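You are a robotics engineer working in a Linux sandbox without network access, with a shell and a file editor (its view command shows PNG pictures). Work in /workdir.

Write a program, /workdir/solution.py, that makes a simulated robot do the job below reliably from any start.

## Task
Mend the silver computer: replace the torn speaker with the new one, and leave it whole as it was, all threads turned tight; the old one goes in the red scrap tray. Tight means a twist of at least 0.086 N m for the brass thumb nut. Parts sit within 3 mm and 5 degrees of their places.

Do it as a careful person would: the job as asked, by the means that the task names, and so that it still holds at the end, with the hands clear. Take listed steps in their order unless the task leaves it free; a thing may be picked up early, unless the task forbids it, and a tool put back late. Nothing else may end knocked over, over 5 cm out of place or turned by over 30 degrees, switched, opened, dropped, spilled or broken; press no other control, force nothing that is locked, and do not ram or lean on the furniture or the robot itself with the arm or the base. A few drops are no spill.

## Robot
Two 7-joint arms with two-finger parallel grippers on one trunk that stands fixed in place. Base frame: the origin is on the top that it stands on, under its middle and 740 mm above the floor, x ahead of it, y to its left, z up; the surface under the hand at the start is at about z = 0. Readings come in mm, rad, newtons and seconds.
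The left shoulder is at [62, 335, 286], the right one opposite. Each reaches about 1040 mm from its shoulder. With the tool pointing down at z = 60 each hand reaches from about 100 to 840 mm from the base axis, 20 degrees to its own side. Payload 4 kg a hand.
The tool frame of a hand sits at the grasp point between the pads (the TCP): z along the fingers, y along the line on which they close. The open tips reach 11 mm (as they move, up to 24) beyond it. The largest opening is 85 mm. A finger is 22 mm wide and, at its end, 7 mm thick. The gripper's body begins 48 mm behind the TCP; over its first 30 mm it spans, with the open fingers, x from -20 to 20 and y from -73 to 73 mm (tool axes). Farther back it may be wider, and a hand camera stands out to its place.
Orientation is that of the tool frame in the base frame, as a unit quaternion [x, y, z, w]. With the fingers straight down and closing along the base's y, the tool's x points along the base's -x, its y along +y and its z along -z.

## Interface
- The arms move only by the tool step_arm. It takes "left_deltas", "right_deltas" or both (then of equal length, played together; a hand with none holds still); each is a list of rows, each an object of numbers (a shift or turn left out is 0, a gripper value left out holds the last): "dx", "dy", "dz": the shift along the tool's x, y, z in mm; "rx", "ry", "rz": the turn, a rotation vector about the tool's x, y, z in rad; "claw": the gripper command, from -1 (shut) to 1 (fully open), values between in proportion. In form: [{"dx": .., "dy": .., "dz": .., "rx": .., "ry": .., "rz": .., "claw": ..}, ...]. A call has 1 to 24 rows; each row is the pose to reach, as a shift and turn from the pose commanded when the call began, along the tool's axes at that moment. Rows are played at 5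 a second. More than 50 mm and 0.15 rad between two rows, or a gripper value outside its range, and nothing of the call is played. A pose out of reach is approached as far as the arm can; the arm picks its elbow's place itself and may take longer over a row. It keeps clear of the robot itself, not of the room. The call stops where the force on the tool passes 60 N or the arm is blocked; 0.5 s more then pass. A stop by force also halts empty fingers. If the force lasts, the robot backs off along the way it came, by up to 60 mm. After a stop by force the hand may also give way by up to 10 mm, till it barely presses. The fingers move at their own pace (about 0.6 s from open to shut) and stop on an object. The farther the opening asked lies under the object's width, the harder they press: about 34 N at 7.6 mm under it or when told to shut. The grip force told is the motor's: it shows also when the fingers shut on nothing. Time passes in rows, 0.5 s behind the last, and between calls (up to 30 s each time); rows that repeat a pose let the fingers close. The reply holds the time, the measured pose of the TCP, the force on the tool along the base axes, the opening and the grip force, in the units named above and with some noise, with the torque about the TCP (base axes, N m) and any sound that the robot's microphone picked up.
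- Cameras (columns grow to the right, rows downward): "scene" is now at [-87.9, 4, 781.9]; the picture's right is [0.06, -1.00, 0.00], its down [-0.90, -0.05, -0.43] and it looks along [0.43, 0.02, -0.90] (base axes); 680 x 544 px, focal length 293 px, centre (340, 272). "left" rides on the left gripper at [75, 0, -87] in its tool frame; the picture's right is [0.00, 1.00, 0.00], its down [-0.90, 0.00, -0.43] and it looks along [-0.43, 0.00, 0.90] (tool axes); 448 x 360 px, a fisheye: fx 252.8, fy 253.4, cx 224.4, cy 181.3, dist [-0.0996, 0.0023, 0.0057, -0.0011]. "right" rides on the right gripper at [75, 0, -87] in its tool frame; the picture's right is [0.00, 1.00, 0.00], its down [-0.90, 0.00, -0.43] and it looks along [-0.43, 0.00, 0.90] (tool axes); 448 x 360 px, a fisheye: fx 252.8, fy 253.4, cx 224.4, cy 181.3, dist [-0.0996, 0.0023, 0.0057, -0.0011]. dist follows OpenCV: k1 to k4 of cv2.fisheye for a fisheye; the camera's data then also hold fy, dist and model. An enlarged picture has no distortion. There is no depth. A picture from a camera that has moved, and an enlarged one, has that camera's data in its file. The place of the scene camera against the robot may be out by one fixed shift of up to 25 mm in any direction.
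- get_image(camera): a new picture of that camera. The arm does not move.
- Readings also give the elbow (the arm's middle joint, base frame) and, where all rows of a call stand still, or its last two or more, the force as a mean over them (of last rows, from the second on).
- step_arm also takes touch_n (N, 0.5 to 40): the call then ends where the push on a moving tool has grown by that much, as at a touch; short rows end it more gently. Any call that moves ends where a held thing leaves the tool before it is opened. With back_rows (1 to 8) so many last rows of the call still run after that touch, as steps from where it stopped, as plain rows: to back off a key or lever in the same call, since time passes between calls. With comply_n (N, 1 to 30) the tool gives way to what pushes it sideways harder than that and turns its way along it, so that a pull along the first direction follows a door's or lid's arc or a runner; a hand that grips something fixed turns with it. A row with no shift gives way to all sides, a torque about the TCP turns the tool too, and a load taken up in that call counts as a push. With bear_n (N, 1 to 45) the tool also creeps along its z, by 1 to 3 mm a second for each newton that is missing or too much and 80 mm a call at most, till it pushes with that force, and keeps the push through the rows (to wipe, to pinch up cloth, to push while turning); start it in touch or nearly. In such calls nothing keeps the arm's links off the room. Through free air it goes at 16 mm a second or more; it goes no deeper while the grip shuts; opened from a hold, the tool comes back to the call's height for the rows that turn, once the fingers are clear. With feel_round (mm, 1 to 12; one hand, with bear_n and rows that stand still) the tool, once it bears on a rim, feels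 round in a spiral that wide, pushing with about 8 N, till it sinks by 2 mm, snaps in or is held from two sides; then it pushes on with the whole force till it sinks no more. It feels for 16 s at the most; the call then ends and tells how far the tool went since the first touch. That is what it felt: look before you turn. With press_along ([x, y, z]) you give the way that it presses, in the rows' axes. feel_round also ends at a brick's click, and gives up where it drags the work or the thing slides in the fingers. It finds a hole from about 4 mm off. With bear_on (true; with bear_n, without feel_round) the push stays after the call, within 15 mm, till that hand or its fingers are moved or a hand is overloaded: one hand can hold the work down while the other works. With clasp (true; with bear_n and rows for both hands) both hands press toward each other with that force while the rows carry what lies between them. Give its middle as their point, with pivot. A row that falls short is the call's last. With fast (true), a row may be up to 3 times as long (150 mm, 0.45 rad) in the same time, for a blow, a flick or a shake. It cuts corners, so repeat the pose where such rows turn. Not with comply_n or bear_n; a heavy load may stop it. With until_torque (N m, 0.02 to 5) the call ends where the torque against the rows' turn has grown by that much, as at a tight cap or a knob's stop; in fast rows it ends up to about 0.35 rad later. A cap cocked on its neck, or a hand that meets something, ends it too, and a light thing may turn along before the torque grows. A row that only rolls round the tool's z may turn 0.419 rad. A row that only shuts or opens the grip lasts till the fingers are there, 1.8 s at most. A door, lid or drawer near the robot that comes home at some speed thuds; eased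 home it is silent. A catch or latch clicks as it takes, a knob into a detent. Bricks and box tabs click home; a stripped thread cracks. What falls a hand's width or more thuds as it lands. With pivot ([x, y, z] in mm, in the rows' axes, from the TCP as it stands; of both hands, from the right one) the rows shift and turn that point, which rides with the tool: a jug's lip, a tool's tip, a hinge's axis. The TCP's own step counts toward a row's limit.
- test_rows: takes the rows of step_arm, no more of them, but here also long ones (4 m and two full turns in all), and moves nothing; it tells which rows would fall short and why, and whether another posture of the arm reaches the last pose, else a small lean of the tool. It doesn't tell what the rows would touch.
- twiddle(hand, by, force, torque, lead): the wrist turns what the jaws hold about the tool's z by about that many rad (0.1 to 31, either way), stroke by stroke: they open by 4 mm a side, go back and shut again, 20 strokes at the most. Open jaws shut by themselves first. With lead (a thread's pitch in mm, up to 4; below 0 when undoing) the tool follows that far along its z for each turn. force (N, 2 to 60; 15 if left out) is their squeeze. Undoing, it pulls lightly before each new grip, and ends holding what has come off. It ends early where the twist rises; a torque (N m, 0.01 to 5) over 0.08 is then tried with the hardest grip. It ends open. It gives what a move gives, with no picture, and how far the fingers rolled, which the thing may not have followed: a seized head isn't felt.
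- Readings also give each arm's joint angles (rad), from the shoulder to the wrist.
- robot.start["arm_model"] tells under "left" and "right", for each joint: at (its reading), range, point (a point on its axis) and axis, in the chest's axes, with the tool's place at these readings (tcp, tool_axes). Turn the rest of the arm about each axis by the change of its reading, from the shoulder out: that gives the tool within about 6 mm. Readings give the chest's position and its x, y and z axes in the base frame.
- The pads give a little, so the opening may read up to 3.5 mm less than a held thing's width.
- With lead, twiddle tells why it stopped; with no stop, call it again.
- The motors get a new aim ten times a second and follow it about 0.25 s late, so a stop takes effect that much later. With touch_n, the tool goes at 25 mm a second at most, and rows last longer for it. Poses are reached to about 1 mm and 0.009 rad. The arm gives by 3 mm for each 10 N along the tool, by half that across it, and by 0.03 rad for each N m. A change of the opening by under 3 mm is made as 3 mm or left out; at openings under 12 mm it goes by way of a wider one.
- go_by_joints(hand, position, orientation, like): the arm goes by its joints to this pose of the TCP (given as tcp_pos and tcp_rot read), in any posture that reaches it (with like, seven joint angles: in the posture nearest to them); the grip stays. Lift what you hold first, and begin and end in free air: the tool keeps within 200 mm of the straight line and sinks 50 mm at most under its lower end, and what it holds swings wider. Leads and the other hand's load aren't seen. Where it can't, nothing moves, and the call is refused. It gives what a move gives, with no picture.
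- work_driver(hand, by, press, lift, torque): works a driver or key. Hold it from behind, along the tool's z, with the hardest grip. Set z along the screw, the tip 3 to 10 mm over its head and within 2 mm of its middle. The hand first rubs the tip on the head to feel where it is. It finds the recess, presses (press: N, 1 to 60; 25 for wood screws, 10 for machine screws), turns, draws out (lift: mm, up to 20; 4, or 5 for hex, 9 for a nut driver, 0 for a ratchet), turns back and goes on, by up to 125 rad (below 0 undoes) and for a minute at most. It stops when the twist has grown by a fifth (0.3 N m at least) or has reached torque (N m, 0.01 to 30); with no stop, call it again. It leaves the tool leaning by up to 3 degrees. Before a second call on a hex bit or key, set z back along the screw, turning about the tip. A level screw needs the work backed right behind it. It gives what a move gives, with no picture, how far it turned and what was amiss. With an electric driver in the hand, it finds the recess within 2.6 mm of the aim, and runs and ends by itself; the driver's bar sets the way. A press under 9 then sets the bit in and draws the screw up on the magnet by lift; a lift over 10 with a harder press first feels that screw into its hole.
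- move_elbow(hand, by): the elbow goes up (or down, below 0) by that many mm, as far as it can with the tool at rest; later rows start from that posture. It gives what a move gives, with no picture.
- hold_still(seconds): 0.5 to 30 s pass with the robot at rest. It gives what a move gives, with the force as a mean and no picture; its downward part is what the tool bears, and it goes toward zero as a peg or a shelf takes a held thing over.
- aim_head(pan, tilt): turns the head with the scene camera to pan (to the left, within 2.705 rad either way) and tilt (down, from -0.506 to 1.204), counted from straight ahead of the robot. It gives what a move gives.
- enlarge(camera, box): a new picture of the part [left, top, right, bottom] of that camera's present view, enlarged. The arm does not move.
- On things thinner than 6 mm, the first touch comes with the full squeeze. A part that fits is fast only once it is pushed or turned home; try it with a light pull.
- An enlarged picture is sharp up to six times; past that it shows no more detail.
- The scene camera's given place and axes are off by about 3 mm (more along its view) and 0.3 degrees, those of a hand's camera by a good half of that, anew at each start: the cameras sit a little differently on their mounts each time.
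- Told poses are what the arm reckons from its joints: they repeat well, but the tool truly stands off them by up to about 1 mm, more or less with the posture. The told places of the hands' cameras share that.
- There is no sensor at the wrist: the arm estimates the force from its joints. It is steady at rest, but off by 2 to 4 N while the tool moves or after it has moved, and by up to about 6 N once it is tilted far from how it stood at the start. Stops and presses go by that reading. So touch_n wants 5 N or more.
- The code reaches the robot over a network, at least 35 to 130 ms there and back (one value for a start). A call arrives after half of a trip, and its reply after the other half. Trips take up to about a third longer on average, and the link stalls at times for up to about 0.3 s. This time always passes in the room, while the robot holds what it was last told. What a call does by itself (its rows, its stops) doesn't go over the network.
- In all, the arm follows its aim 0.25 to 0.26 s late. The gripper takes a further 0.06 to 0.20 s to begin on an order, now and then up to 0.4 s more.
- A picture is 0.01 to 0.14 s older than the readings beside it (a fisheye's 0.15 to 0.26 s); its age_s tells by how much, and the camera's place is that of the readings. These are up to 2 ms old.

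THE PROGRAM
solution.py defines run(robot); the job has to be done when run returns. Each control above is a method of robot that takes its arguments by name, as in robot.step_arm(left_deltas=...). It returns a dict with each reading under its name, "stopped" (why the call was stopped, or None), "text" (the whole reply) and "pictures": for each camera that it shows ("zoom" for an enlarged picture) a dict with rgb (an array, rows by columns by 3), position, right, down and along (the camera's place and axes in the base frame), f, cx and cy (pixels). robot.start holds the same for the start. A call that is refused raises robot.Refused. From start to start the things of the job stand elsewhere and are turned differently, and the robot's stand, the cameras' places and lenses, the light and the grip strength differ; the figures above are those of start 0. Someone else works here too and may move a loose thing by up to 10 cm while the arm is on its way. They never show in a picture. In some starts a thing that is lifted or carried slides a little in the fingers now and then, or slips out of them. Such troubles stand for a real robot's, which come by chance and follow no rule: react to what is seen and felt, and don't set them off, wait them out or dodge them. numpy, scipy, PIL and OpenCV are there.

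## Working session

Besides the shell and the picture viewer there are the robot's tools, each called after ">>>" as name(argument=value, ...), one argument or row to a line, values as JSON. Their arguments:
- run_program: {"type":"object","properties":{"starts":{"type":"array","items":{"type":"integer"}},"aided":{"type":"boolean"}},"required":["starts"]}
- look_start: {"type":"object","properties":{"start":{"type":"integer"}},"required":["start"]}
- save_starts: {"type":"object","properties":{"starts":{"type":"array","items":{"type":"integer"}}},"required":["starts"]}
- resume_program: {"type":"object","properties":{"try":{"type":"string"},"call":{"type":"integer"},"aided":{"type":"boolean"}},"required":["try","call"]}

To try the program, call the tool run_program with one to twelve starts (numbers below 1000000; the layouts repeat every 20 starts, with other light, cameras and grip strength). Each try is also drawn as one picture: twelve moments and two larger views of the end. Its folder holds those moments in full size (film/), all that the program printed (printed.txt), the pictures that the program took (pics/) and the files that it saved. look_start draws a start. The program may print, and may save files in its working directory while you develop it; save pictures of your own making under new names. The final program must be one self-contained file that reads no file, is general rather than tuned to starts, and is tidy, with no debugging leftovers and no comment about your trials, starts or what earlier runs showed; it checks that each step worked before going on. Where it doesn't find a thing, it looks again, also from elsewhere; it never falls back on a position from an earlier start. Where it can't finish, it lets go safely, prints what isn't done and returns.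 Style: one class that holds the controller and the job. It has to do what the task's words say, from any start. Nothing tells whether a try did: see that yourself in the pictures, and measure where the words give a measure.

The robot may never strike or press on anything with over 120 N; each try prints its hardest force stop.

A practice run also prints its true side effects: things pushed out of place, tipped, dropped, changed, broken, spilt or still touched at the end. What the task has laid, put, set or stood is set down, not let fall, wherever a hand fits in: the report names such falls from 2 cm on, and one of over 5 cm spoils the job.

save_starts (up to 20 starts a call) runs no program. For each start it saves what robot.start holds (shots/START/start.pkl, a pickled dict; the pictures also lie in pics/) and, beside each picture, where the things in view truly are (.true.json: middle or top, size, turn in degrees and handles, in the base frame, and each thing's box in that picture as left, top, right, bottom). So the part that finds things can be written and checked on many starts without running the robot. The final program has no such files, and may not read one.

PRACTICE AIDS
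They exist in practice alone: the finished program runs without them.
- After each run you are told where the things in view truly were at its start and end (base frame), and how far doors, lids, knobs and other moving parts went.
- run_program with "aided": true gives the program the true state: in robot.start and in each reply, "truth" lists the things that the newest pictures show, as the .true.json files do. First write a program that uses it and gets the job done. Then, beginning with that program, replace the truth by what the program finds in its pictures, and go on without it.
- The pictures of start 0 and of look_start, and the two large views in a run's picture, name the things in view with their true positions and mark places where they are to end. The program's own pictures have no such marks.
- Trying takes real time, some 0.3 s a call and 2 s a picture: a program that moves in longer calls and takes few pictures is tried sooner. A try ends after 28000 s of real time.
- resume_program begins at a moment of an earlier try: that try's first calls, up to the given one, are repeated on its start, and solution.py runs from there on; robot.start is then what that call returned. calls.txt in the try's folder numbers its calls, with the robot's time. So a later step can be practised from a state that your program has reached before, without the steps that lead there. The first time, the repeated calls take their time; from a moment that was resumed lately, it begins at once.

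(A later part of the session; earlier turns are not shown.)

```bash
cd /workdir; cat src/e_job.py | head -420
```

```text
# ---------------------------------------------------------------- the robot and the job

SHOULDERS = {'left': np.array([62.0, 335.0]), 'right': np.array([62.0, -335.0])}
NEAREST, FARTHEST, LEFTMOST = 245, 685, 250
MIDDLE_TURNS = {'left': 150, 'right': -145}
EASY_TURNS = {'left': 90, 'right': 125}
RESTS = {'left': frame(400, 540, 350, 150) @ DOWN, 'right': frame(520, -250, 220, -90) @ DOWN}
WORK_AREA = frame(226, 130)
LOOKOUTS = [(80, -270), (200, -290), (30, -40), (190, -70), (130, -440), (310, -430), (30, 40)]
TIPPING_PLACE = frame(80, -270, BOARD, -160)
HOVER = 73.0
STROKE = (-290, 30)
STROKE_RISE = PITCH * (STROKE[1] - STROKE[0]) / 360


def stretch(hand, pose):
    """The level distance of a pose from a shoulder."""
    return np.linalg.norm(pose[:2, 3] - SHOULDERS[hand])


def kept_between(hand, pose, nearest, farthest):
    """A pose, moved straight toward or away from a shoulder to within these distances of it."""
    length = stretch(hand, pose)
    return frame(*(pose[:2, 3] - SHOULDERS[hand]) * (np.clip(length, nearest, farthest) / length - 1)) @ pose


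class SpeakerRepair:
    """Takes the computer apart down to its speaker, and puts it together again with the new one."""

    def __init__(self, robot):
        self.robot, self.readings, self.hand = robot, dict(robot.start), 'left'
        self.load, self.snapped = None, False
        self.told_mounts = {hand: inv(self.tool_of(hand)) @ camera_of(robot.start['pictures'][hand])
                            for hand in SHOULDERS}
        self.mounts = dict(self.told_mounts)
        self.aim = self.tool
        self.old = make_speaker('torn speaker', RED, (185, -271, TRAY_FLOOR))
        self.new = make_speaker('new speaker', GREEN, (42, -238, BOARD))
        self.nuts = [make_nut('near thumb nut', -48, (200, -478)), make_nut('far thumb nut', 48, (200, -432))]
        self.bracket, self.guard, self.link, self.label = make_bracket(), make_guard(), make_link(), None
        self.clips = [self.guard, self.link]
        self.covers = [self.bracket, *self.nuts, *self.clips]
        self.parts = [self.old, self.new, *self.covers]
        self.computer = make_thing('computer', upright=make_stance(CASE, 180))
        self.tray = make_thing('scrap tray', least=0.65, upright=make_stance(TRAY, 90))
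        self.bench = SimpleNamespace(name='bench', pose=WORK_AREA, anchor=None, lost=False)
        self.computer.anchor = WORK_AREA
        self.mark(self.new, False)

    # ------------------------------------------------------------ the arms

    def call(self, control, **arguments):
        reply = getattr(self.robot, control)(**arguments)
        self.readings.update(reply)
        for sound in re.findall(r'\b(snap|pop)\b', reply['text']):
            self.snapped = sound == 'snap'
        return reply

    def tool_of(self, hand):
        return rigid(self.readings[hand + '_tcp_pos'], Rotation.from_quat(self.readings[hand + '_tcp_rot']).as_rotvec())

    @property
    def tool(self):
        return self.tool_of(self.hand)

    @property
    def opening(self):
        return self.readings[self.hand + '_opening']

    @property
    def joints(self):
        return np.array(self.readings[self.hand + '_joint angles'])

    @property
    def wrist(self):
        """The tool's turn about the vertical, counted on past half a turn as the last joint has it."""
        rough = MIDDLE_TURNS[self.hand] + np.degrees(self.joints[6]) * (1 if self.hand == 'right' else -1)
        return rough + wrap(yaw_of(self.aim) - rough)

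    def play(self, rows, end, **options):
        """Plays rows that lead to a pose, and gives why they were stopped, if they were.

        Rows count from the commanded pose, which is not told. The aim follows it by reckoning. That
        drifts with the length of the way, so the aim is drawn by as much toward the measured pose.
        """
        stopped = self.call('step_arm', **{self.hand + '_deltas': rows}, **options)['stopped'] or ''
        share = min(1.0, np.linalg.norm(end[:3, 3] - self.aim[:3, 3]) / 100)
        off = inv(end) @ self.tool
        astray = np.linalg.norm(off[:3, 3]) > 4 or np.linalg.norm(turn_of(off)) > 0.04
        if 'measured' in stopped or (astray and 'touch_n' not in options):
            self.aim = self.tool
        elif stopped:
            self.aim = at_height(end, self.tool[2, 3])
        else:
            self.aim = end @ rigid(share * off[:3, 3], share / 3 * turn_of(off))
        if self.load and ('left the tool' in stopped or self.opening < self.load.hold.width / 2):
            part = self.load
            self.let_go()
            part.fallen, part.tried = True, False
            raise RuntimeError(f'the {part.name} slipped out of the fingers')
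        return stopped

    def follow(self, poses, opening=None, **options):
        claw = {} if opening is None else {'claw': opening / 42.5 - 1}
        for first in range(0, len(poses), 22):
            piece = poses[first:first + 22]
            rows = [dict(zip(('dx', 'dy', 'dz', 'rx', 'ry', 'rz'), map(float, [*step[:3, 3], *turn_of(step)])), **claw)
                    for step in inv(self.aim) @ piece]
            stopped = self.play(rows, piece[-1], **options)
            if stopped:
                return stopped
        return ''

    def grip(self, opening):
        self.play([{'claw': opening / 42.5 - 1}], self.aim)

    def roll(self, wrist, **options):
        angle = float(np.radians(self.wrist - wrist))
        count = int(abs(angle) / 0.418) + 1
        rows = [{'rz': angle * (i + 1) / count} for i in range(count)]
        return self.play(rows, self.aim @ rigid((0, 0, 0), (0, 0, angle)), **options)

    def plumb(self, goal, pace=5, **options):
        """Goes up or down to a pose, on the vertical through it."""
        heights = np.linspace(self.aim[2, 3], goal[2, 3], int(abs(goal[2, 3] - self.aim[2, 3]) / pace) + 2)
        return self.follow([at_height(goal, z) for z in heights[1:]], **options)

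    def lower(self, goal, force=6, beyond=3.0):
        """Goes down to a pose by touch, and gives how far above it the tool came to rest."""
        if self.aim[2, 3] < goal[2, 3] + 15 or not self.plumb(raised(goal, 12), touch_n=force + 2):
            self.plumb(raised(goal, -beyond), 1.5, touch_n=force)
        return self.tool[2, 3] - goal[2, 3]

    def rise(self):
        if self.aim[2, 3] < HOVER - 3 and self.plumb(at_height(self.aim, HOVER), touch_n=15):
            raise RuntimeError('the hand is caught')

    def travel(self, goal, opening=None):
        """Goes to a pose in free air, over everything on the bench and not too near the shoulder.

        A tool that leans far stands upright to turn, or the wrist would fold over.
        """
        self.rise()
        if self.hand == 'right' and self.aim[1, 3] > self.bench.pose[1, 3] - 140 > goal[1, 3]:
            self.tuck_elbow()
        if max(tilt_of(self.aim), tilt_of(goal)) > 25 and abs(wrap(yaw_of(goal) - yaw_of(self.aim))) > 20:
            for pose in (self.aim, goal):
                self.travel(levelled(pose, pose[2, 3]) @ DOWN)
        start, middle = self.aim, MIDDLE_TURNS[self.hand]
        turn = wrap(yaw_of(goal) - yaw_of(start))
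        if abs(turn) > 20:
            turn = middle + wrap(yaw_of(goal) - middle) - self.wrist
        shift, lean = goal[:3, 3] - start[:3, 3], turn_of(inv(frame(yaw=turn) @ start) @ goal)
        count = int(max(np.linalg.norm(shift) / 30, (np.radians(abs(turn)) + np.linalg.norm(lean)) / 0.13)) + 1
        nearest = min(NEAREST, stretch(self.hand, start), stretch(self.hand, goal))
        poses = []
        for share in np.linspace(0, 1, count + 1)[1:]:
            pose = frame(yaw=turn * share) @ start @ rigid((0, 0, 0), lean * share)
            pose[:3, 3] = start[:3, 3] + shift * share
            poses.append(kept_between(self.hand, pose, nearest, np.inf))
        if self.follow(poses + [goal] * 2, opening):
            self.lift_elbow()
            raise RuntimeError(f'the {self.hand} hand was stopped on its way')
        if np.linalg.norm(self.tool[:3, 3] - goal[:3, 3]) > 6:
            raise RuntimeError(f'the {self.hand} hand did not get where it was to go')

    def lift_elbow(self):
        self.call('move_elbow', hand=self.hand, by=300)
        self.aim = self.tool

    def tuck_elbow(self):
        """Brings the right elbow inward, away from the wall at that side.

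        The elbow swings outward as the tool turns to the left. Lifted there, it swings in on the way back.
        """
        shoulder, wrist = SHOULDERS['right'], self.wrist
        ahead, elbow = unit(self.aim[:2, 3] - shoulder), self.readings['right_elbow'][:2] - shoulder
        outward = ahead[1] * elbow[0] - ahead[0] * elbow[1]
        if outward - 1.5 * (wrist + 90) > -70:
            self.roll(STROKE[1])
            self.lift_elbow()
            self.roll(min(wrist, -90))

    def rest(self):
        self.travel(at_height(self.aim, max(130, self.aim[2, 3])))
        self.travel(RESTS[self.hand])

    def use(self, hand):
        """Takes the hand at work out of the way, and turns the other arm's shoulder forward if it leans back."""
        if hand != self.hand:
            self.rest()
            self.lift_elbow()
            self.hand, self.aim = hand, self.tool_of(hand)
        if self.joints[1] < 0 and self.aim[2, 3] > 200:
            self.rest()
            like = wrap(self.joints * [1, -1, 1, 1, 1, 1, 1] + [np.pi, 0, np.pi, 0, 0, 0, 0], 2 * np.pi)
            self.call('go_by_joints', hand=hand, position=self.readings[hand + '_tcp_pos'],
                      orientation=self.readings[hand + '_tcp_rot'], like=like.tolist())
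            self.lift_elbow()

    # ------------------------------------------------------------ finding things

    def look(self):
        """A picture of the hand's camera; what the hand holds is measured in it, and then hidden."""
        picture = self.call('get_image', camera=self.hand)['pictures'][self.hand]
        tool = camera_of(picture) @ inv(self.told_mounts[self.hand])
        tool[:3, 3] = self.tool[:3, 3]
        view = make_view(picture, tool @ self.mounts[self.hand], tool, self.opening)
        if self.load:
            self.measure_load(view)
            hide(view, carry(tool @ self.load.held, corners_of(self.load.shape)))
        return view

    def measure_load(self, view):
        """Finds how the held part sits: between the pads it can slide, and pitch about their line."""
        part = self.load
        axes = np.abs(part.held[:3, :3].T)
        slack = np.concatenate([axes @ [2.0, 0.5, 0.3], axes @ [0.008, 0.03, 0.012]])
        fit = refine([view], part.body, view.tool @ part.held, slack, 2.0)
        if fit.match < 0.65:
            slides = [rigid((x, 0, z), (0, pitch, 0)) for x in (-6, -3, 0, 3, 6) for z in (0, 3, 6)
                      for pitch in (-0.16, -0.08, 0, 0.08, 0.16)]
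            fits = [refine([view], part.body, view.tool @ slide @ part.held, slack, 2.0) for slide in slides]
            best = max(fits, key=lambda other: other.match * other.seen)
            fit = best if best.match > fit.match + 0.15 else fit
        part.lost = fit.match < 0.45
        if not part.lost:
            part.held = inv(view.tool) @ fit.pose
        return fit

    def mark(self, part, seated):
        """Notes whether a part is in the computer, whose edges change with it."""
        part.seated, shape = seated, CASE
        for other in self.parts:
            if other.seated:
                size = np.abs(other.shape[:, :2]).max(axis=0) + 2
                under = np.all(np.abs(shape[:, :2] - other.seat[:2, 3]) < size, axis=1) & (other in self.covers)
                shape = np.vstack([shape[~under], shifted(other.body, other.seat[:3, 3])])
        self.computer.shape = self.computer.stances['upright']['shape'] = shape

    def best_fit(self, thing, views, poses, slack, reach):
        """The best of the fits that begin at these poses and pass for the thing, if any does.

        A fit counts for less the more it leans.
        """
        twins = [self.computer.pose @ nut.seat if nut.seated else nut.pose
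                 for nut in self.nuts if thing in self.nuts and nut is not thing]
        fits = [refine(views, thing.shape, pose, slack, reach) for pose in poses]
        for fit in fits:
            fit.credit = min(fit.match, fit.worst + 0.3) - doubt(thing, fit.pose)
            fit.merit = fit.credit * np.sqrt(fit.seen) - 0.2 * tilt_of(fit.pose) / size_of(thing.shape)
        fits = [fit for fit in fits if fit.seen > 0.3 and fit.credit > thing.least
                and any(has_tint(view, thing, fit.pose) for view in views)
                and all(apart(fit.pose, twin) > 8 for twin in twins) and not self.sunk(thing, fit.pose)]
        return max(fits, key=lambda fit: fit.merit, default=None)

    def spot(self, thing, view, slack=None):
        """Looks for a thing about where it is believed to be, and notes its pose."""
        view, slack = in_tint(view, RED) if thing is self.tray else view, slack or thing.slack
        fit = self.best_fit(thing, [view], [thing.pose], slack, 2.0)
        if fit is None or fit.match < 0.75:
            poses = [pose for lift in ((0,) if slack is LYING else (0, -2.5, 2.5))
                     for pose in search(view, thing, raised(thing.pose, lift), 14, min(thing.spin, 6), 1.5, 5)]
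            fit = self.best_fit(thing, [view], [thing.pose] + poses, slack, 2.5)
        thing.lost = fit is None
        if thing.lost:
            raise RuntimeError(f'the {thing.name} is not where it was')
        thing.pose = fit.pose
        return fit

    def floors_under(self, pose):
        """The heights at which a part may lie flat at a place."""
        if self.tray.pose is not None and outside(TRAY, (inv(self.tray.pose) @ pose)[:2, 3]) < 0:
            return [TRAY_FLOOR]
        place = (inv(self.bench.pose) @ pose)[:2, 3]
        off_board = outside(BOARD_EDGE, place)
        return [0] * int(off_board > -10) + [BOARD] * int(off_board < 10 and outside(RIM, place) > 0)

    def sunk(self, thing, pose):
        """Whether a lost part would be below what it lies on at a pose."""
        return thing.lost and thing in self.parts and pose[2, 3] < min(self.floors_under(pose), default=BOARD) - 5.5

    def scan(self, thing, views):
        """The best fit of a thing anywhere under the hand, if there is one.

        A part may lie on anything and lean, which shows in two pictures from places a little apart.
        Edges without a tint to go by count only where they lie flat.
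        """
        areas = [(*np.mean([view.tool[:2, 3] + view.camera[:2, 3] for view in views], axis=0) / 2, 170, 6)]
        if thing in self.parts and thing.anchor is not None:
            areas.append((*thing.anchor[:2, 3], 60, 3))
        yaw = 0.0 if thing.anchor is None or thing.spin == 0 else yaw_of(thing.anchor)
        step = np.clip(size_of(thing.shape) / 35, 1.2, 3.0)
        heights = (4, 20) if thing in self.parts else (BOARD if thing is self.tray else 0,) * 2
        found = [(view, pose) for view, z in zip(views, heights) for x, y, reach, count in areas
                 for pose in search(view, thing, frame(x, y, z, yaw), reach, thing.spin, step, count)]
        if thing in self.parts:
            poses = [other for view, pose in found for other in look_alikes(view, thing.shape, pose)]
            fit = self.best_fit(thing, views, poses, FALLEN, 2.5)
        else:
            fit = self.best_fit(thing, views, [pose for _, pose in found], SHOWN, 1.5 * step + 1)
        if fit is None or fit.seen < 0.6:
            return None
        floors = self.floors_under(fit.pose) if thing in self.parts else heights[:1]
        poses = [levelled(fit.pose, z) for z in floors if abs(z - fit.pose[2, 3]) < 4]
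        flat = self.best_fit(thing, views, poses, LYING, 2.5)
        fit.slack = LEFT if thing in self.parts else LYING
        if flat and flat.merit > fit.merit - 0.1:
            fit.pose, fit.slack, fit.merit = flat.pose, LYING, fit.merit + 0.15 * (thing.tint is not None)
        return fit if fit.slack is LYING or thing.tint is not None else None

    def sight(self, thing, views):
        """Notes where a thing lies, and on which of its sides, if it is under the hand."""
        views = [in_tint(view, RED) if thing is self.tray else view for view in views]
        known, fits = thing.stance, {}
        twin = thing.two_faced and ('upright' if known == 'upturned' else 'upturned')
        stances = [stance for stance in thing.stances if stance != twin]
        for stance in stances:
            set_stance(thing, stance)
            fits[stance] = self.scan(thing, views)
        merits = {stance: fit.merit - 0.1 * (stance != stances[0]) for stance, fit in fits.items() if fit}
        set_stance(thing, max(merits, key=merits.get, default=known))
        if merits:
            fit = fits[thing.stance]
            thing.pose, thing.slack, thing.lost = fit.pose, fit.slack, False
            if thing.anchor is None:
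                thing.anchor = fit.pose
            return fit

    def seek(self, *things):
        """Looks from one place after another, the nearest first, till none of these things is lost."""
        places = [self.bench.pose @ frame(x, y) for x, y in LOOKOUTS]
        rightmost = min(place[1, 3] for place in places)
        places += [frame(thing.anchor[0, 3], max(thing.anchor[1, 3] - 20, rightmost))
                   for thing in things if thing.lost and thing.anchor is not None]
        while places and (lost := [thing for thing in things if thing.lost]):
            if lost[0].anchor is not None:
                places.sort(key=lambda place: apart(place, lost[0].anchor))
            if self.load is None:
                self.use('right')
            (x, y), views = places.pop(0)[:2, 3], []
            for aside in (-35, 35):
                goal = frame(x + aside, min(y, LEFTMOST - 35) - aside, 170, -90) @ DOWN
                self.travel(kept_between(self.hand, goal, NEAREST, FARTHEST), None if self.load else 85)
                views.append(self.look())
            for thing in lost:
                self.sight(thing, views)
        for thing in things:
            if thing.lost:
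                thing.missed = []
                raise RuntimeError(f'the {thing.name} could not be found')

    def hover(self, thing, place, opening=None):
        """Brings the tool, or what it holds, over a place on a thing, and gives the tool's pose for that place."""
        def goal():
            return thing.pose @ place @ (inv(self.load.held) if self.load else np.eye(4))

        self.seek(thing)
        self.travel(at_height(goal(), max(HOVER, goal()[2, 3] + 18)), opening)
        view = self.look()
        if thing is not self.bench:
            self.spot(thing, view)
        if apart(self.aim, goal()) > 2 or np.linalg.norm(turn_of(inv(self.aim) @ goal())) > 0.03:
            self.travel(at_height(goal(), self.aim[2, 3]))
        return goal()

    def face_of_link(self):
        """The link's upper face in an enlarged picture, laid flat along its axes."""
        view, top, half = self.look(), self.link.spots[0][2], np.array([45, 36])
        middle = np.clip(project(view, carry(self.link.pose, (0, 0, top))), half, view.hidden.shape[::-1] - half)
        box = np.concatenate([middle - half, middle + half]).astype(int).tolist()
        picture = self.call('enlarge', camera=self.hand, box=box)['pictures']['zoom']
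        zoom = make_view(picture, view.camera @ inv(camera_of(view.picture)) @ camera_of(picture))
        pose = refine([zoom], self.link.shape, self.link.pose, LEFT).pose
        x, y = np.meshgrid(np.linspace(-14, 14, 113), np.linspace(-6, 6, 49))
        return sample(zoom, carry(pose, np.dstack([x, y, np.full_like(x, top)])))[0] / zoom.white

    def reread_link(self):
        """Tells by the label or the contacts which way the link lies, and gives whether that was believed."""
        link, face = self.link, self.face_of_link()
        direct, reverse = (cv2.matchTemplate(face[::way, ::way].mean(axis=2), self.label, cv2.TM_CCOEFF_NORMED).max()
                           for way in (1, -1))
        believed, labelled = link.stance, max(direct, reverse) > 0.28
        yellow = np.log(face + 0.12) @ BRASS[:3]
        if not labelled and np.mean(yellow > np.median(yellow) + 0.15) < 0.1:
            link.missed += [(believed, link.pose)] * 4
            raise RuntimeError('what was taken for the link has neither its label nor its contacts')
        set_stance(link, 'upright' if labelled else 'upturned')
        if labelled and reverse > direct:
            link.pose = link.pose @ frame(yaw=180)
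            return False
        return link.stance == believed

    def overlook(self, x, y, yaw):
        """Gives the pose at which the computer shows from a place above it."""
        self.travel(at_height(self.computer.pose @ frame(x, y, 0, yaw) @ DOWN, 85), 85)
        return self.spot(self.computer, self.look(), SHOWN).pose

    def align_camera(self, thing, true):
        """Corrects where the camera sits on the hand, by how far it has just misplaced a thing."""
        error = (thing.pose[:3, 3] - true[:3, 3]) @ self.tool[:3, :3]
        if np.linalg.norm(error) > 9:
            raise RuntimeError(f'two looks at the {thing.name} do not agree')
        self.mounts[self.hand], thing.pose = rigid(-error) @ self.mounts[self.hand], true

    def survey(self):
        """Finds the computer, and from two opposite views of it how the camera really sits; a third checks that."""
        self.mounts[self.hand], self.computer.lost = self.told_mounts[self.hand], True
        self.seek(self.computer)
        first, second = self.overlook(20, 0, 0), self.overlook(-20, 0, -180)
        true = frame(*(first[:2, 3] + second[:2, 3]) / 2, 0, yaw_of(second))
        self.computer.pose = at_height(second, (first[2, 3] + second[2, 3]) / 2)
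        self.align_camera(self.computer, true)
        if np.linalg.norm((self.overlook(0, -20, -90) - true)[:3, 3]) > 3.5:
            raise RuntimeError('the looks at the computer do not agree')
        self.computer.pose = self.bench.pose = true

    # ------------------------------------------------------------ handling parts
```

```bash
cd /workdir; sed -n 420,800p src/e_job.py
```

```text
    def obstacles_to(self, part):
        """Points on the upper edges of everything that may stand beside a loose part."""
        others = [other for other in self.parts if other is not part and not other.seated]
        shapes = [(self.bench.pose, RIM), (self.bench.pose, BOARD_EDGE), (self.tray.pose, TRAY_LINING)]
        shapes += [(thing.pose, thing.shape) for thing in (self.computer, self.tray, *others)]
        return np.vstack([carry(pose, shape[:, :3]) for pose, shape in shapes])

    def choose_hold(self, part, misses, obstacles):
        """Gives a hold for a loose part, and brings the hand for it into use.

        Each hold moves aside to where the fingers have most room. After each miss it is another one.
        """
        choices = []
        for hold in part.holds:
            length = np.abs(carry(inv(hold.pose), part.shape[:, :3])[:, 0]).max()
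            poses = [hold.pose @ frame(x=way * aside) for aside in (0, 3.5, 7, 10.5, 14) for way in (-1, 1)
                     if aside < length]
            crowds = [crowding(hold, part.pose @ pose, obstacles) for pose in poses]
            pose = poses[np.argmin(crowds)]
            goal = part.pose @ pose
            hand = 'left' if stretch('right', goal) < NEAREST and stretch('left', goal) < FARTHEST else 'right'
            awkward = abs(wrap(yaw_of(goal) - MIDDLE_TURNS[hand])) > EASY_TURNS[hand]
            if hold is not part.holds[0] or (hand == 'right' and not awkward):
                choice = SimpleNamespace(**{**vars(hold), 'pose': pose @ frame(yaw=180 * awkward)})
                choices.append((min(crowds), hand, choice))
        choices = [choice for choice in choices if not choice[0]] or sorted(choices, key=lambda choice: choice[0])
        _, hand, hold = choices[misses % len(choices)]
        self.use(hand)
        if hand == 'left':
            known = part.pose
            self.travel(at_height(known @ hold.pose, HOVER), hold.opening)
            self.spot(part, self.look(), SHOWN)
            self.align_camera(part, known)
        return hold

    def drag(self, part, shift, obstacles):
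        """Slides a part along under the shut fingertips."""
        middle, shut = carry(part.pose, np.mean(part.spots, axis=0)), SimpleNamespace(width=0, opening=0)
        tops = [frame(x, y, tip(0)) @ frame(*middle, yaw) @ DOWN for x in (0, -3, 3, -6, 6) for y in (0, -3, 3, -6, 6)
                for yaw in (180, -90 if self.hand == 'right' else 90)]
        top = min(tops, key=lambda pose: sum(crowding(shut, end, obstacles) for end in (pose, frame(*shift) @ pose)))
        self.travel(at_height(top, HOVER), 0)
        if abs(self.lower(top, beyond=5)) < 4.5:
            shares = np.linspace(0, 1, int(np.linalg.norm(shift) / 6) + 2)
            self.follow([frame(*share * shift, -2) @ self.aim for share in shares])
        self.rise()

    def reach_for(self, part):
        """Brings the open fingers over a loose part, and gives the tool's goal and how often it was missed there.

        One that lies too close to something else is dragged clear at every other try, a long way only after a miss.
        A bracket on its edge is dragged onto its feet.
        """
        self.tray.lost |= bool(part.missed)
        self.seek(part, self.tray)
        misses, obstacles = misses_at(part, part.pose), self.obstacles_to(part)
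        part.missed.append((part.stance, part.pose))
        for _ in range(2):
            part.hold = self.choose_hold(part, misses, obstacles)
            goal = self.hover(part, part.hold.pose, part.hold.opening)
            if part is not self.link or part.stance in ('toppled', 'upended') or self.reread_link():
                break
        shift = way_out(part, obstacles) if crowding(part.hold, goal, obstacles) else None
        if part is self.bracket and part.stance == 'toppled':
            shift = 14 * part.pose[:2, 1]
        if shift is not None and misses % 2 == (np.linalg.norm(shift) > 35):
            self.drag(part, shift, obstacles)
            raise RuntimeError(f'the {part.name} had to be dragged first')
        return goal, misses

    def fetch(self, part):
        """Takes a part from wherever it is, and lifts it clear."""
        if self.load is part:
            return
        if part.seated:
            part.hold = part.holds[0]
            goal, misses = self.hover(self.computer, part.seat @ part.hold.pose, part.hold.opening), 0
            part.pose = self.computer.pose @ part.seat
            if part is self.link and self.label is None:
                self.label = self.face_of_link().mean(axis=2)[6:-6, 6:-6]
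        else:
            goal, misses = self.reach_for(part)
        short = self.lower(goal, beyond=min(3, misses))
        if short > (2.5 if part.seated else 11):
            raise RuntimeError(f'the fingers met something on the way to the {part.name}')
        if short > 2.5:
            narrow = max(0, part.hold.width - 8)
            self.plumb(raised(self.aim, 0.7 + tip(narrow) - tip(part.hold.opening)))
            self.close_on(part, narrow)
        part.held = inv(part.hold.pose)
        if part in self.nuts and apart(goal, self.computer.pose @ part.seat) < 3:
            self.unscrew(part)
        else:
            self.pull_off(part, goal)
        self.load = part
        self.mark(part, False)
        part.lost, part.missed = False, []

    def close_on(self, part, opening=0):
        self.grip(opening)
        if not -4 < self.opening - part.hold.width < 2:
            self.grip(part.hold.opening)
            raise RuntimeError(f'the fingers did not close on the {part.name}')

    def pulls_free(self, force):
        """Pulls a short way at what is in the fingers; if that holds fast, the tool goes back."""
        start = self.aim
        if not self.plumb(raised(start, 8.5), 1.5, touch_n=force) and self.tool[2, 3] > start[2, 3] + 6:
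            return True
        self.plumb(at_height(self.aim, start[2, 3]))
        return False

    def pull_off(self, part, goal):
        """Grips a part and draws it up; one that would take the computer along is gripped anew."""
        for _ in range(5):
            self.close_on(part)
            part.held = rigid((inv(self.tool) @ goal)[:3, 3] * [1, 0, 1]) @ inv(part.hold.pose)
            if self.pulls_free(25):
                return
            self.grip(part.hold.opening)
        raise RuntimeError(f'the {part.name} does not come away')

    def let_go(self):
        """Opens the fingers; the part counts as lost till it is seen again."""
        part, self.load = self.load, None
        part.pose = part.anchor = self.tool @ part.held
        part.lost = True
        self.grip(part.hold.opening)

    def set_down(self, part, thing, places):
        """Stands the held part on the first of these places on a thing that is within reach and free."""
        for place in places:
            if stretch(self.hand, thing.pose @ place) > FARTHEST:
                continue
            if self.lower(self.hover(thing, place), beyond=6) < (15 if part.lost else 5):
                self.let_go()
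                part.pose, part.slack = levelled(part.pose, (thing.pose @ place)[2, 3]), LYING
                self.rise()
                self.spot(part, self.look())
                return
        raise RuntimeError(f'there is no free place for the {part.name}')

    def park(self, part):
        """Lays a part aside; the new speaker is turned so that the right hand can take it as it has to."""
        turn = frame(yaw=125 - yaw_of(part.hold.pose) if part is self.new else 0)
        places = [frame(x, y) @ part.park @ turn for x, y in ((0, 0), (0, -25))]
        self.set_down(part, self.bench, places + [frame(68, -175, BOARD) @ turn])

    def holds_well(self, part):
        """Whether the right hand has a part as it needs it for the seat."""
        off = part.held @ part.holds[0].pose
        return (self.hand == 'right' and not part.lost and np.all(np.abs(off[:3, 3]) < [6, 3, 3.5])
                and np.linalg.norm(turn_of(off)) < 0.09)

    def tip_over(self, part):
        """Leans the hand far over on the free board, and lets the held part sink onto its next side."""
        place = self.bench.pose @ TIPPING_PLACE
        goal = place @ frame(yaw=-90) @ DOWN @ pitched(60) @ frame(11, 0, -tip(part.hold.width))
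        self.travel(at_height(goal, HOVER))
        if self.lower(goal) > 8:
            raise RuntimeError(f'there is no room to turn the {part.name} over')
        self.plumb(raised(self.aim, 1))
        self.let_go()
        set_stance(part, 'toppled' if part.stance == 'upturned' else 'upright')
        part.pose = part.anchor = place
        part.fallen = True
        self.rise()

    def turn_over(self, part):
        """Stands a long part on its far end, and leads it over that end: it turns between the pads."""
        place = self.bench.pose @ TIPPING_PLACE
        length = -carry(part.held, part.shape[:, :3])[:, 0].min()
        goal = place @ frame(0, 40, length, -90) @ DOWN @ pitched(72) @ frame(z=-tip(part.hold.width))
        self.travel(at_height(goal, 125))
        if abs(self.lower(goal, beyond=18)) > 15:
            raise RuntimeError(f'there is no room to turn the {part.name} over')
        arc = [length * np.array([0, np.cos(angle), np.sin(angle) - 1]) for angle in np.radians(range(94, 156, 4))]
        self.follow([frame(*(place[:3, :3] @ step)) @ self.aim for step in arc], touch_n=30)
        self.let_go()
        set_stance(part, 'upright')
        part.pose = part.anchor = place @ frame(yaw=180)
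        self.rise()

    def present(self, part):
        """Brings a part over its seat, and gives the tool's goal.

        Where needed it is first turned the right way up, or laid aside to be taken anew.
        """
        for _ in range(8):
            self.fetch(part)
            if self.holds_well(part) and part.stance != 'upright' and part.two_faced:
                self.tip_over(part)
                continue
            if self.holds_well(part) and part.stance == 'upturned':
                self.turn_over(part)
                continue
            if self.holds_well(part) and part.stance == 'upright':
                goal = self.hover(self.computer, part.seat)
                if self.holds_well(part):
                    return goal
            self.park(part)
        raise RuntimeError(f'the {part.name} cannot be taken as it has to')

    def unscrew(self, nut):
        """Turns a nut off its stud, stroke by stroke, and ends holding it."""
        free = (self.computer.pose @ nut.seat @ nut.holds[0].pose)[2, 3] + THREAD
        height = self.aim[2, 3]
        for _ in range(14):
            self.roll(STROKE[0])
            self.close_on(nut)
            self.roll(STROKE[1])
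            height += STROKE_RISE
            if height > free - 0.3 and self.pulls_free(6):
                return
            self.grip(nut.hold.opening)
            self.plumb(at_height(self.aim, min(height, free)))
        raise RuntimeError(f'the {nut.name} does not come off')

    def start_thread(self, nut):
        """Turns the held nut about its own axis till its thread has caught."""
        axis = levelled(self.aim @ nut.held, 0)

        def turn_to(wrist):
            turns = np.linspace(0, wrist - self.wrist, int(abs(wrist - self.wrist) / 7.5) + 2)[1:]
            self.follow([axis @ frame(yaw=turn) @ inv(axis) @ self.aim for turn in turns])

        for _ in range(3):
            self.plumb(raised(self.aim, -1))
            turn_to(STROKE[0])
            if not self.pulls_free(6):
                return
            turn_to(STROKE[1])
            self.lower(raised(self.aim, -7), 8)
        raise RuntimeError(f'the thread of the {nut.name} does not catch')

    def run_down(self, nut):
        """Spins a nut that has caught down its stud."""
        stud = self.computer.pose @ nut.seat @ nut.hold.pose
        for stroke in range(1, 6):
            self.plumb(frame(*stud[:2, 3], stud[2, 3] + THREAD - stroke * STROKE_RISE, yaw_of(self.aim)) @ DOWN)
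            self.roll(STROKE[1])
            self.close_on(nut)
            stopped = self.roll(STROKE[0], until_torque=0.2)
            self.grip(nut.hold.opening)
            if stopped:
                return

    def press_home(self, clip):
        """Presses a part that lies in its seat into its catches, with the shut fingertips."""
        top = self.computer.pose @ clip.seat @ frame(z=clip.shape[:, 2].max() + tip(0), yaw=-90) @ DOWN
        self.travel(at_height(top, HOVER), 0)
        self.lower(top)
        for force in (22, 32):
            if not self.snapped:
                self.plumb(raised(self.aim, -18), 1, touch_n=force)
        self.rise()
        self.grip(clip.hold.opening)

    def check_seat(self, part, above):
        """Looks whether a part lies in its seat, or no more than so far above it."""
        view = self.look()
        self.spot(part, view, LEFT)
        self.spot(self.computer, view)
        off = inv(self.computer.pose @ part.seat) @ part.pose
        if np.any(np.abs(off[:3, 3]) > [1.8, 1.8, above]) or np.linalg.norm(turn_of(off)) > 0.05:
            raise RuntimeError(f'the {part.name} does not sit in its seat')

    # ------------------------------------------------------------ the steps

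    def take_off(self, part):
        self.fetch(part)
        self.park(part)

    def in_tray(self, part):
        inside = np.abs(carry(inv(self.tray.pose) @ part.pose, part.shape[:, :3])[:, :2]) < [53, 113]
        return inside.all() and part.pose[2, 3] < TRAY_FLOOR + 4

    def scrap(self, part):
        if not part.seated and self.load is None:
            self.seek(part, self.tray)
            if self.in_tray(part):
                return
        self.fetch(part)
        turn = 180 * (abs(wrap(yaw_of(self.tray.pose @ part.hold.pose) - MIDDLE_TURNS[self.hand])) > 90)
        self.set_down(part, self.tray, [frame(yaw=turn) @ frame(-0.4 * part.hold.pose[0, 3], 0, TRAY_FLOOR - BOARD)])
        if not self.in_tray(part):
            raise RuntimeError(f'the {part.name} is not inside the tray')

    def fit(self, part):
        """Puts a part into its seat. One that has not gone in since it fell may lie otherwise than it seems to."""
        if part.seated:
            return
        suspect, part.tried = part.fallen and part.tried, False
        if suspect and part in self.nuts:
            set_stance(part, 'upturned')
        if suspect and part is self.guard:
            self.take_off(part)
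            part.pose = part.anchor = part.pose @ frame(yaw=180)
        goal = self.present(part)
        part.tried, self.snapped = True, False
        for count, (x, y) in enumerate(((0, 0), (0, 0.9), (0, -0.9), (0.9, 0), (-0.9, 0))):
            if self.lower(frame(x, y) @ goal, 8) < part.proud + 0.6 * count:
                break
            self.plumb(raised(self.aim, 4), 4)
        else:
            self.park(part)
            raise RuntimeError(f'the {part.name} does not go into its seat')
        if part in self.nuts:
            self.start_thread(part)
            self.let_go()
            part.pose, part.lost = self.computer.pose @ part.seat, False
            self.mark(part, True)
            self.run_down(part)
            return
        self.let_go()
        self.rise()
        self.check_seat(part, part.proud + 0.7)
        if part in self.clips:
            self.press_home(part)
            self.check_seat(part, 2.5)
            if not self.snapped:
                raise RuntimeError(f'the {part.name} did not snap in')
        self.mark(part, True)

    def tighten(self, nut):
        """Turns a nut tight; a second try must find that it does not go on turning."""
        if self.aim[2, 3] > HOVER - 3:
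            self.lower(raised(self.hover(self.computer, nut.seat @ nut.hold.pose, nut.hold.opening), 1), beyond=0)
        for attempt in range(6):
            reply = self.call('twiddle', hand=self.hand, by=14, lead=PITCH, force=18, torque=TIGHT)
            self.aim = self.tool
            if attempt and 'twist' in reply['text'] and abs(reply['fingers rolled']) < 0.6:
                self.rise()
                return
        self.rise()
        raise RuntimeError(f'the {nut.name} does not get tight')

    def attempt(self, step, *arguments):
        """Tries a step till it has worked, two dozen times at the most."""
        for _ in range(24):
            try:
                step(*arguments)
                return True
            except (RuntimeError, self.robot.Refused) as trouble:
                print(f'Trouble: {trouble}.')
                for part in arguments:
                    part.lost |= part in self.parts and not part.seated and part is not self.load
        return False

    def clear_hands(self):
        """Sets down on the spot what is still held, and takes the hand away."""
        if self.load is not None:
            self.lower(at_height(self.aim, 20))
            self.let_go()
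        self.rest()

    def run(self):
        steps = [('find the computer', self.survey),
                 ('find the tray and the new speaker', self.seek, self.tray, self.new)]
        steps += [(f'take off the {part.name}', self.take_off, part) for part in self.covers[::-1]]
        steps += [('lay the torn speaker in the scrap tray', self.scrap, self.old)]
        for part in (self.new, *self.covers):
            steps += [(f'fit the {part.name}', self.fit, part)]
            if part in self.nuts:
                steps += [(f'tighten the {part.name}', self.tighten, part)]
        while steps and self.attempt(*steps[0][1:]):
            steps.pop(0)
        if self.load is not None:
            self.attempt(self.take_off, self.load)
        self.attempt(self.clear_hands)
        print('Not done: ' + '; '.join(step[0] for step in steps) + '.' if steps else 'The speaker is replaced.')


def run(robot):
    SpeakerRepair(robot).run()
```

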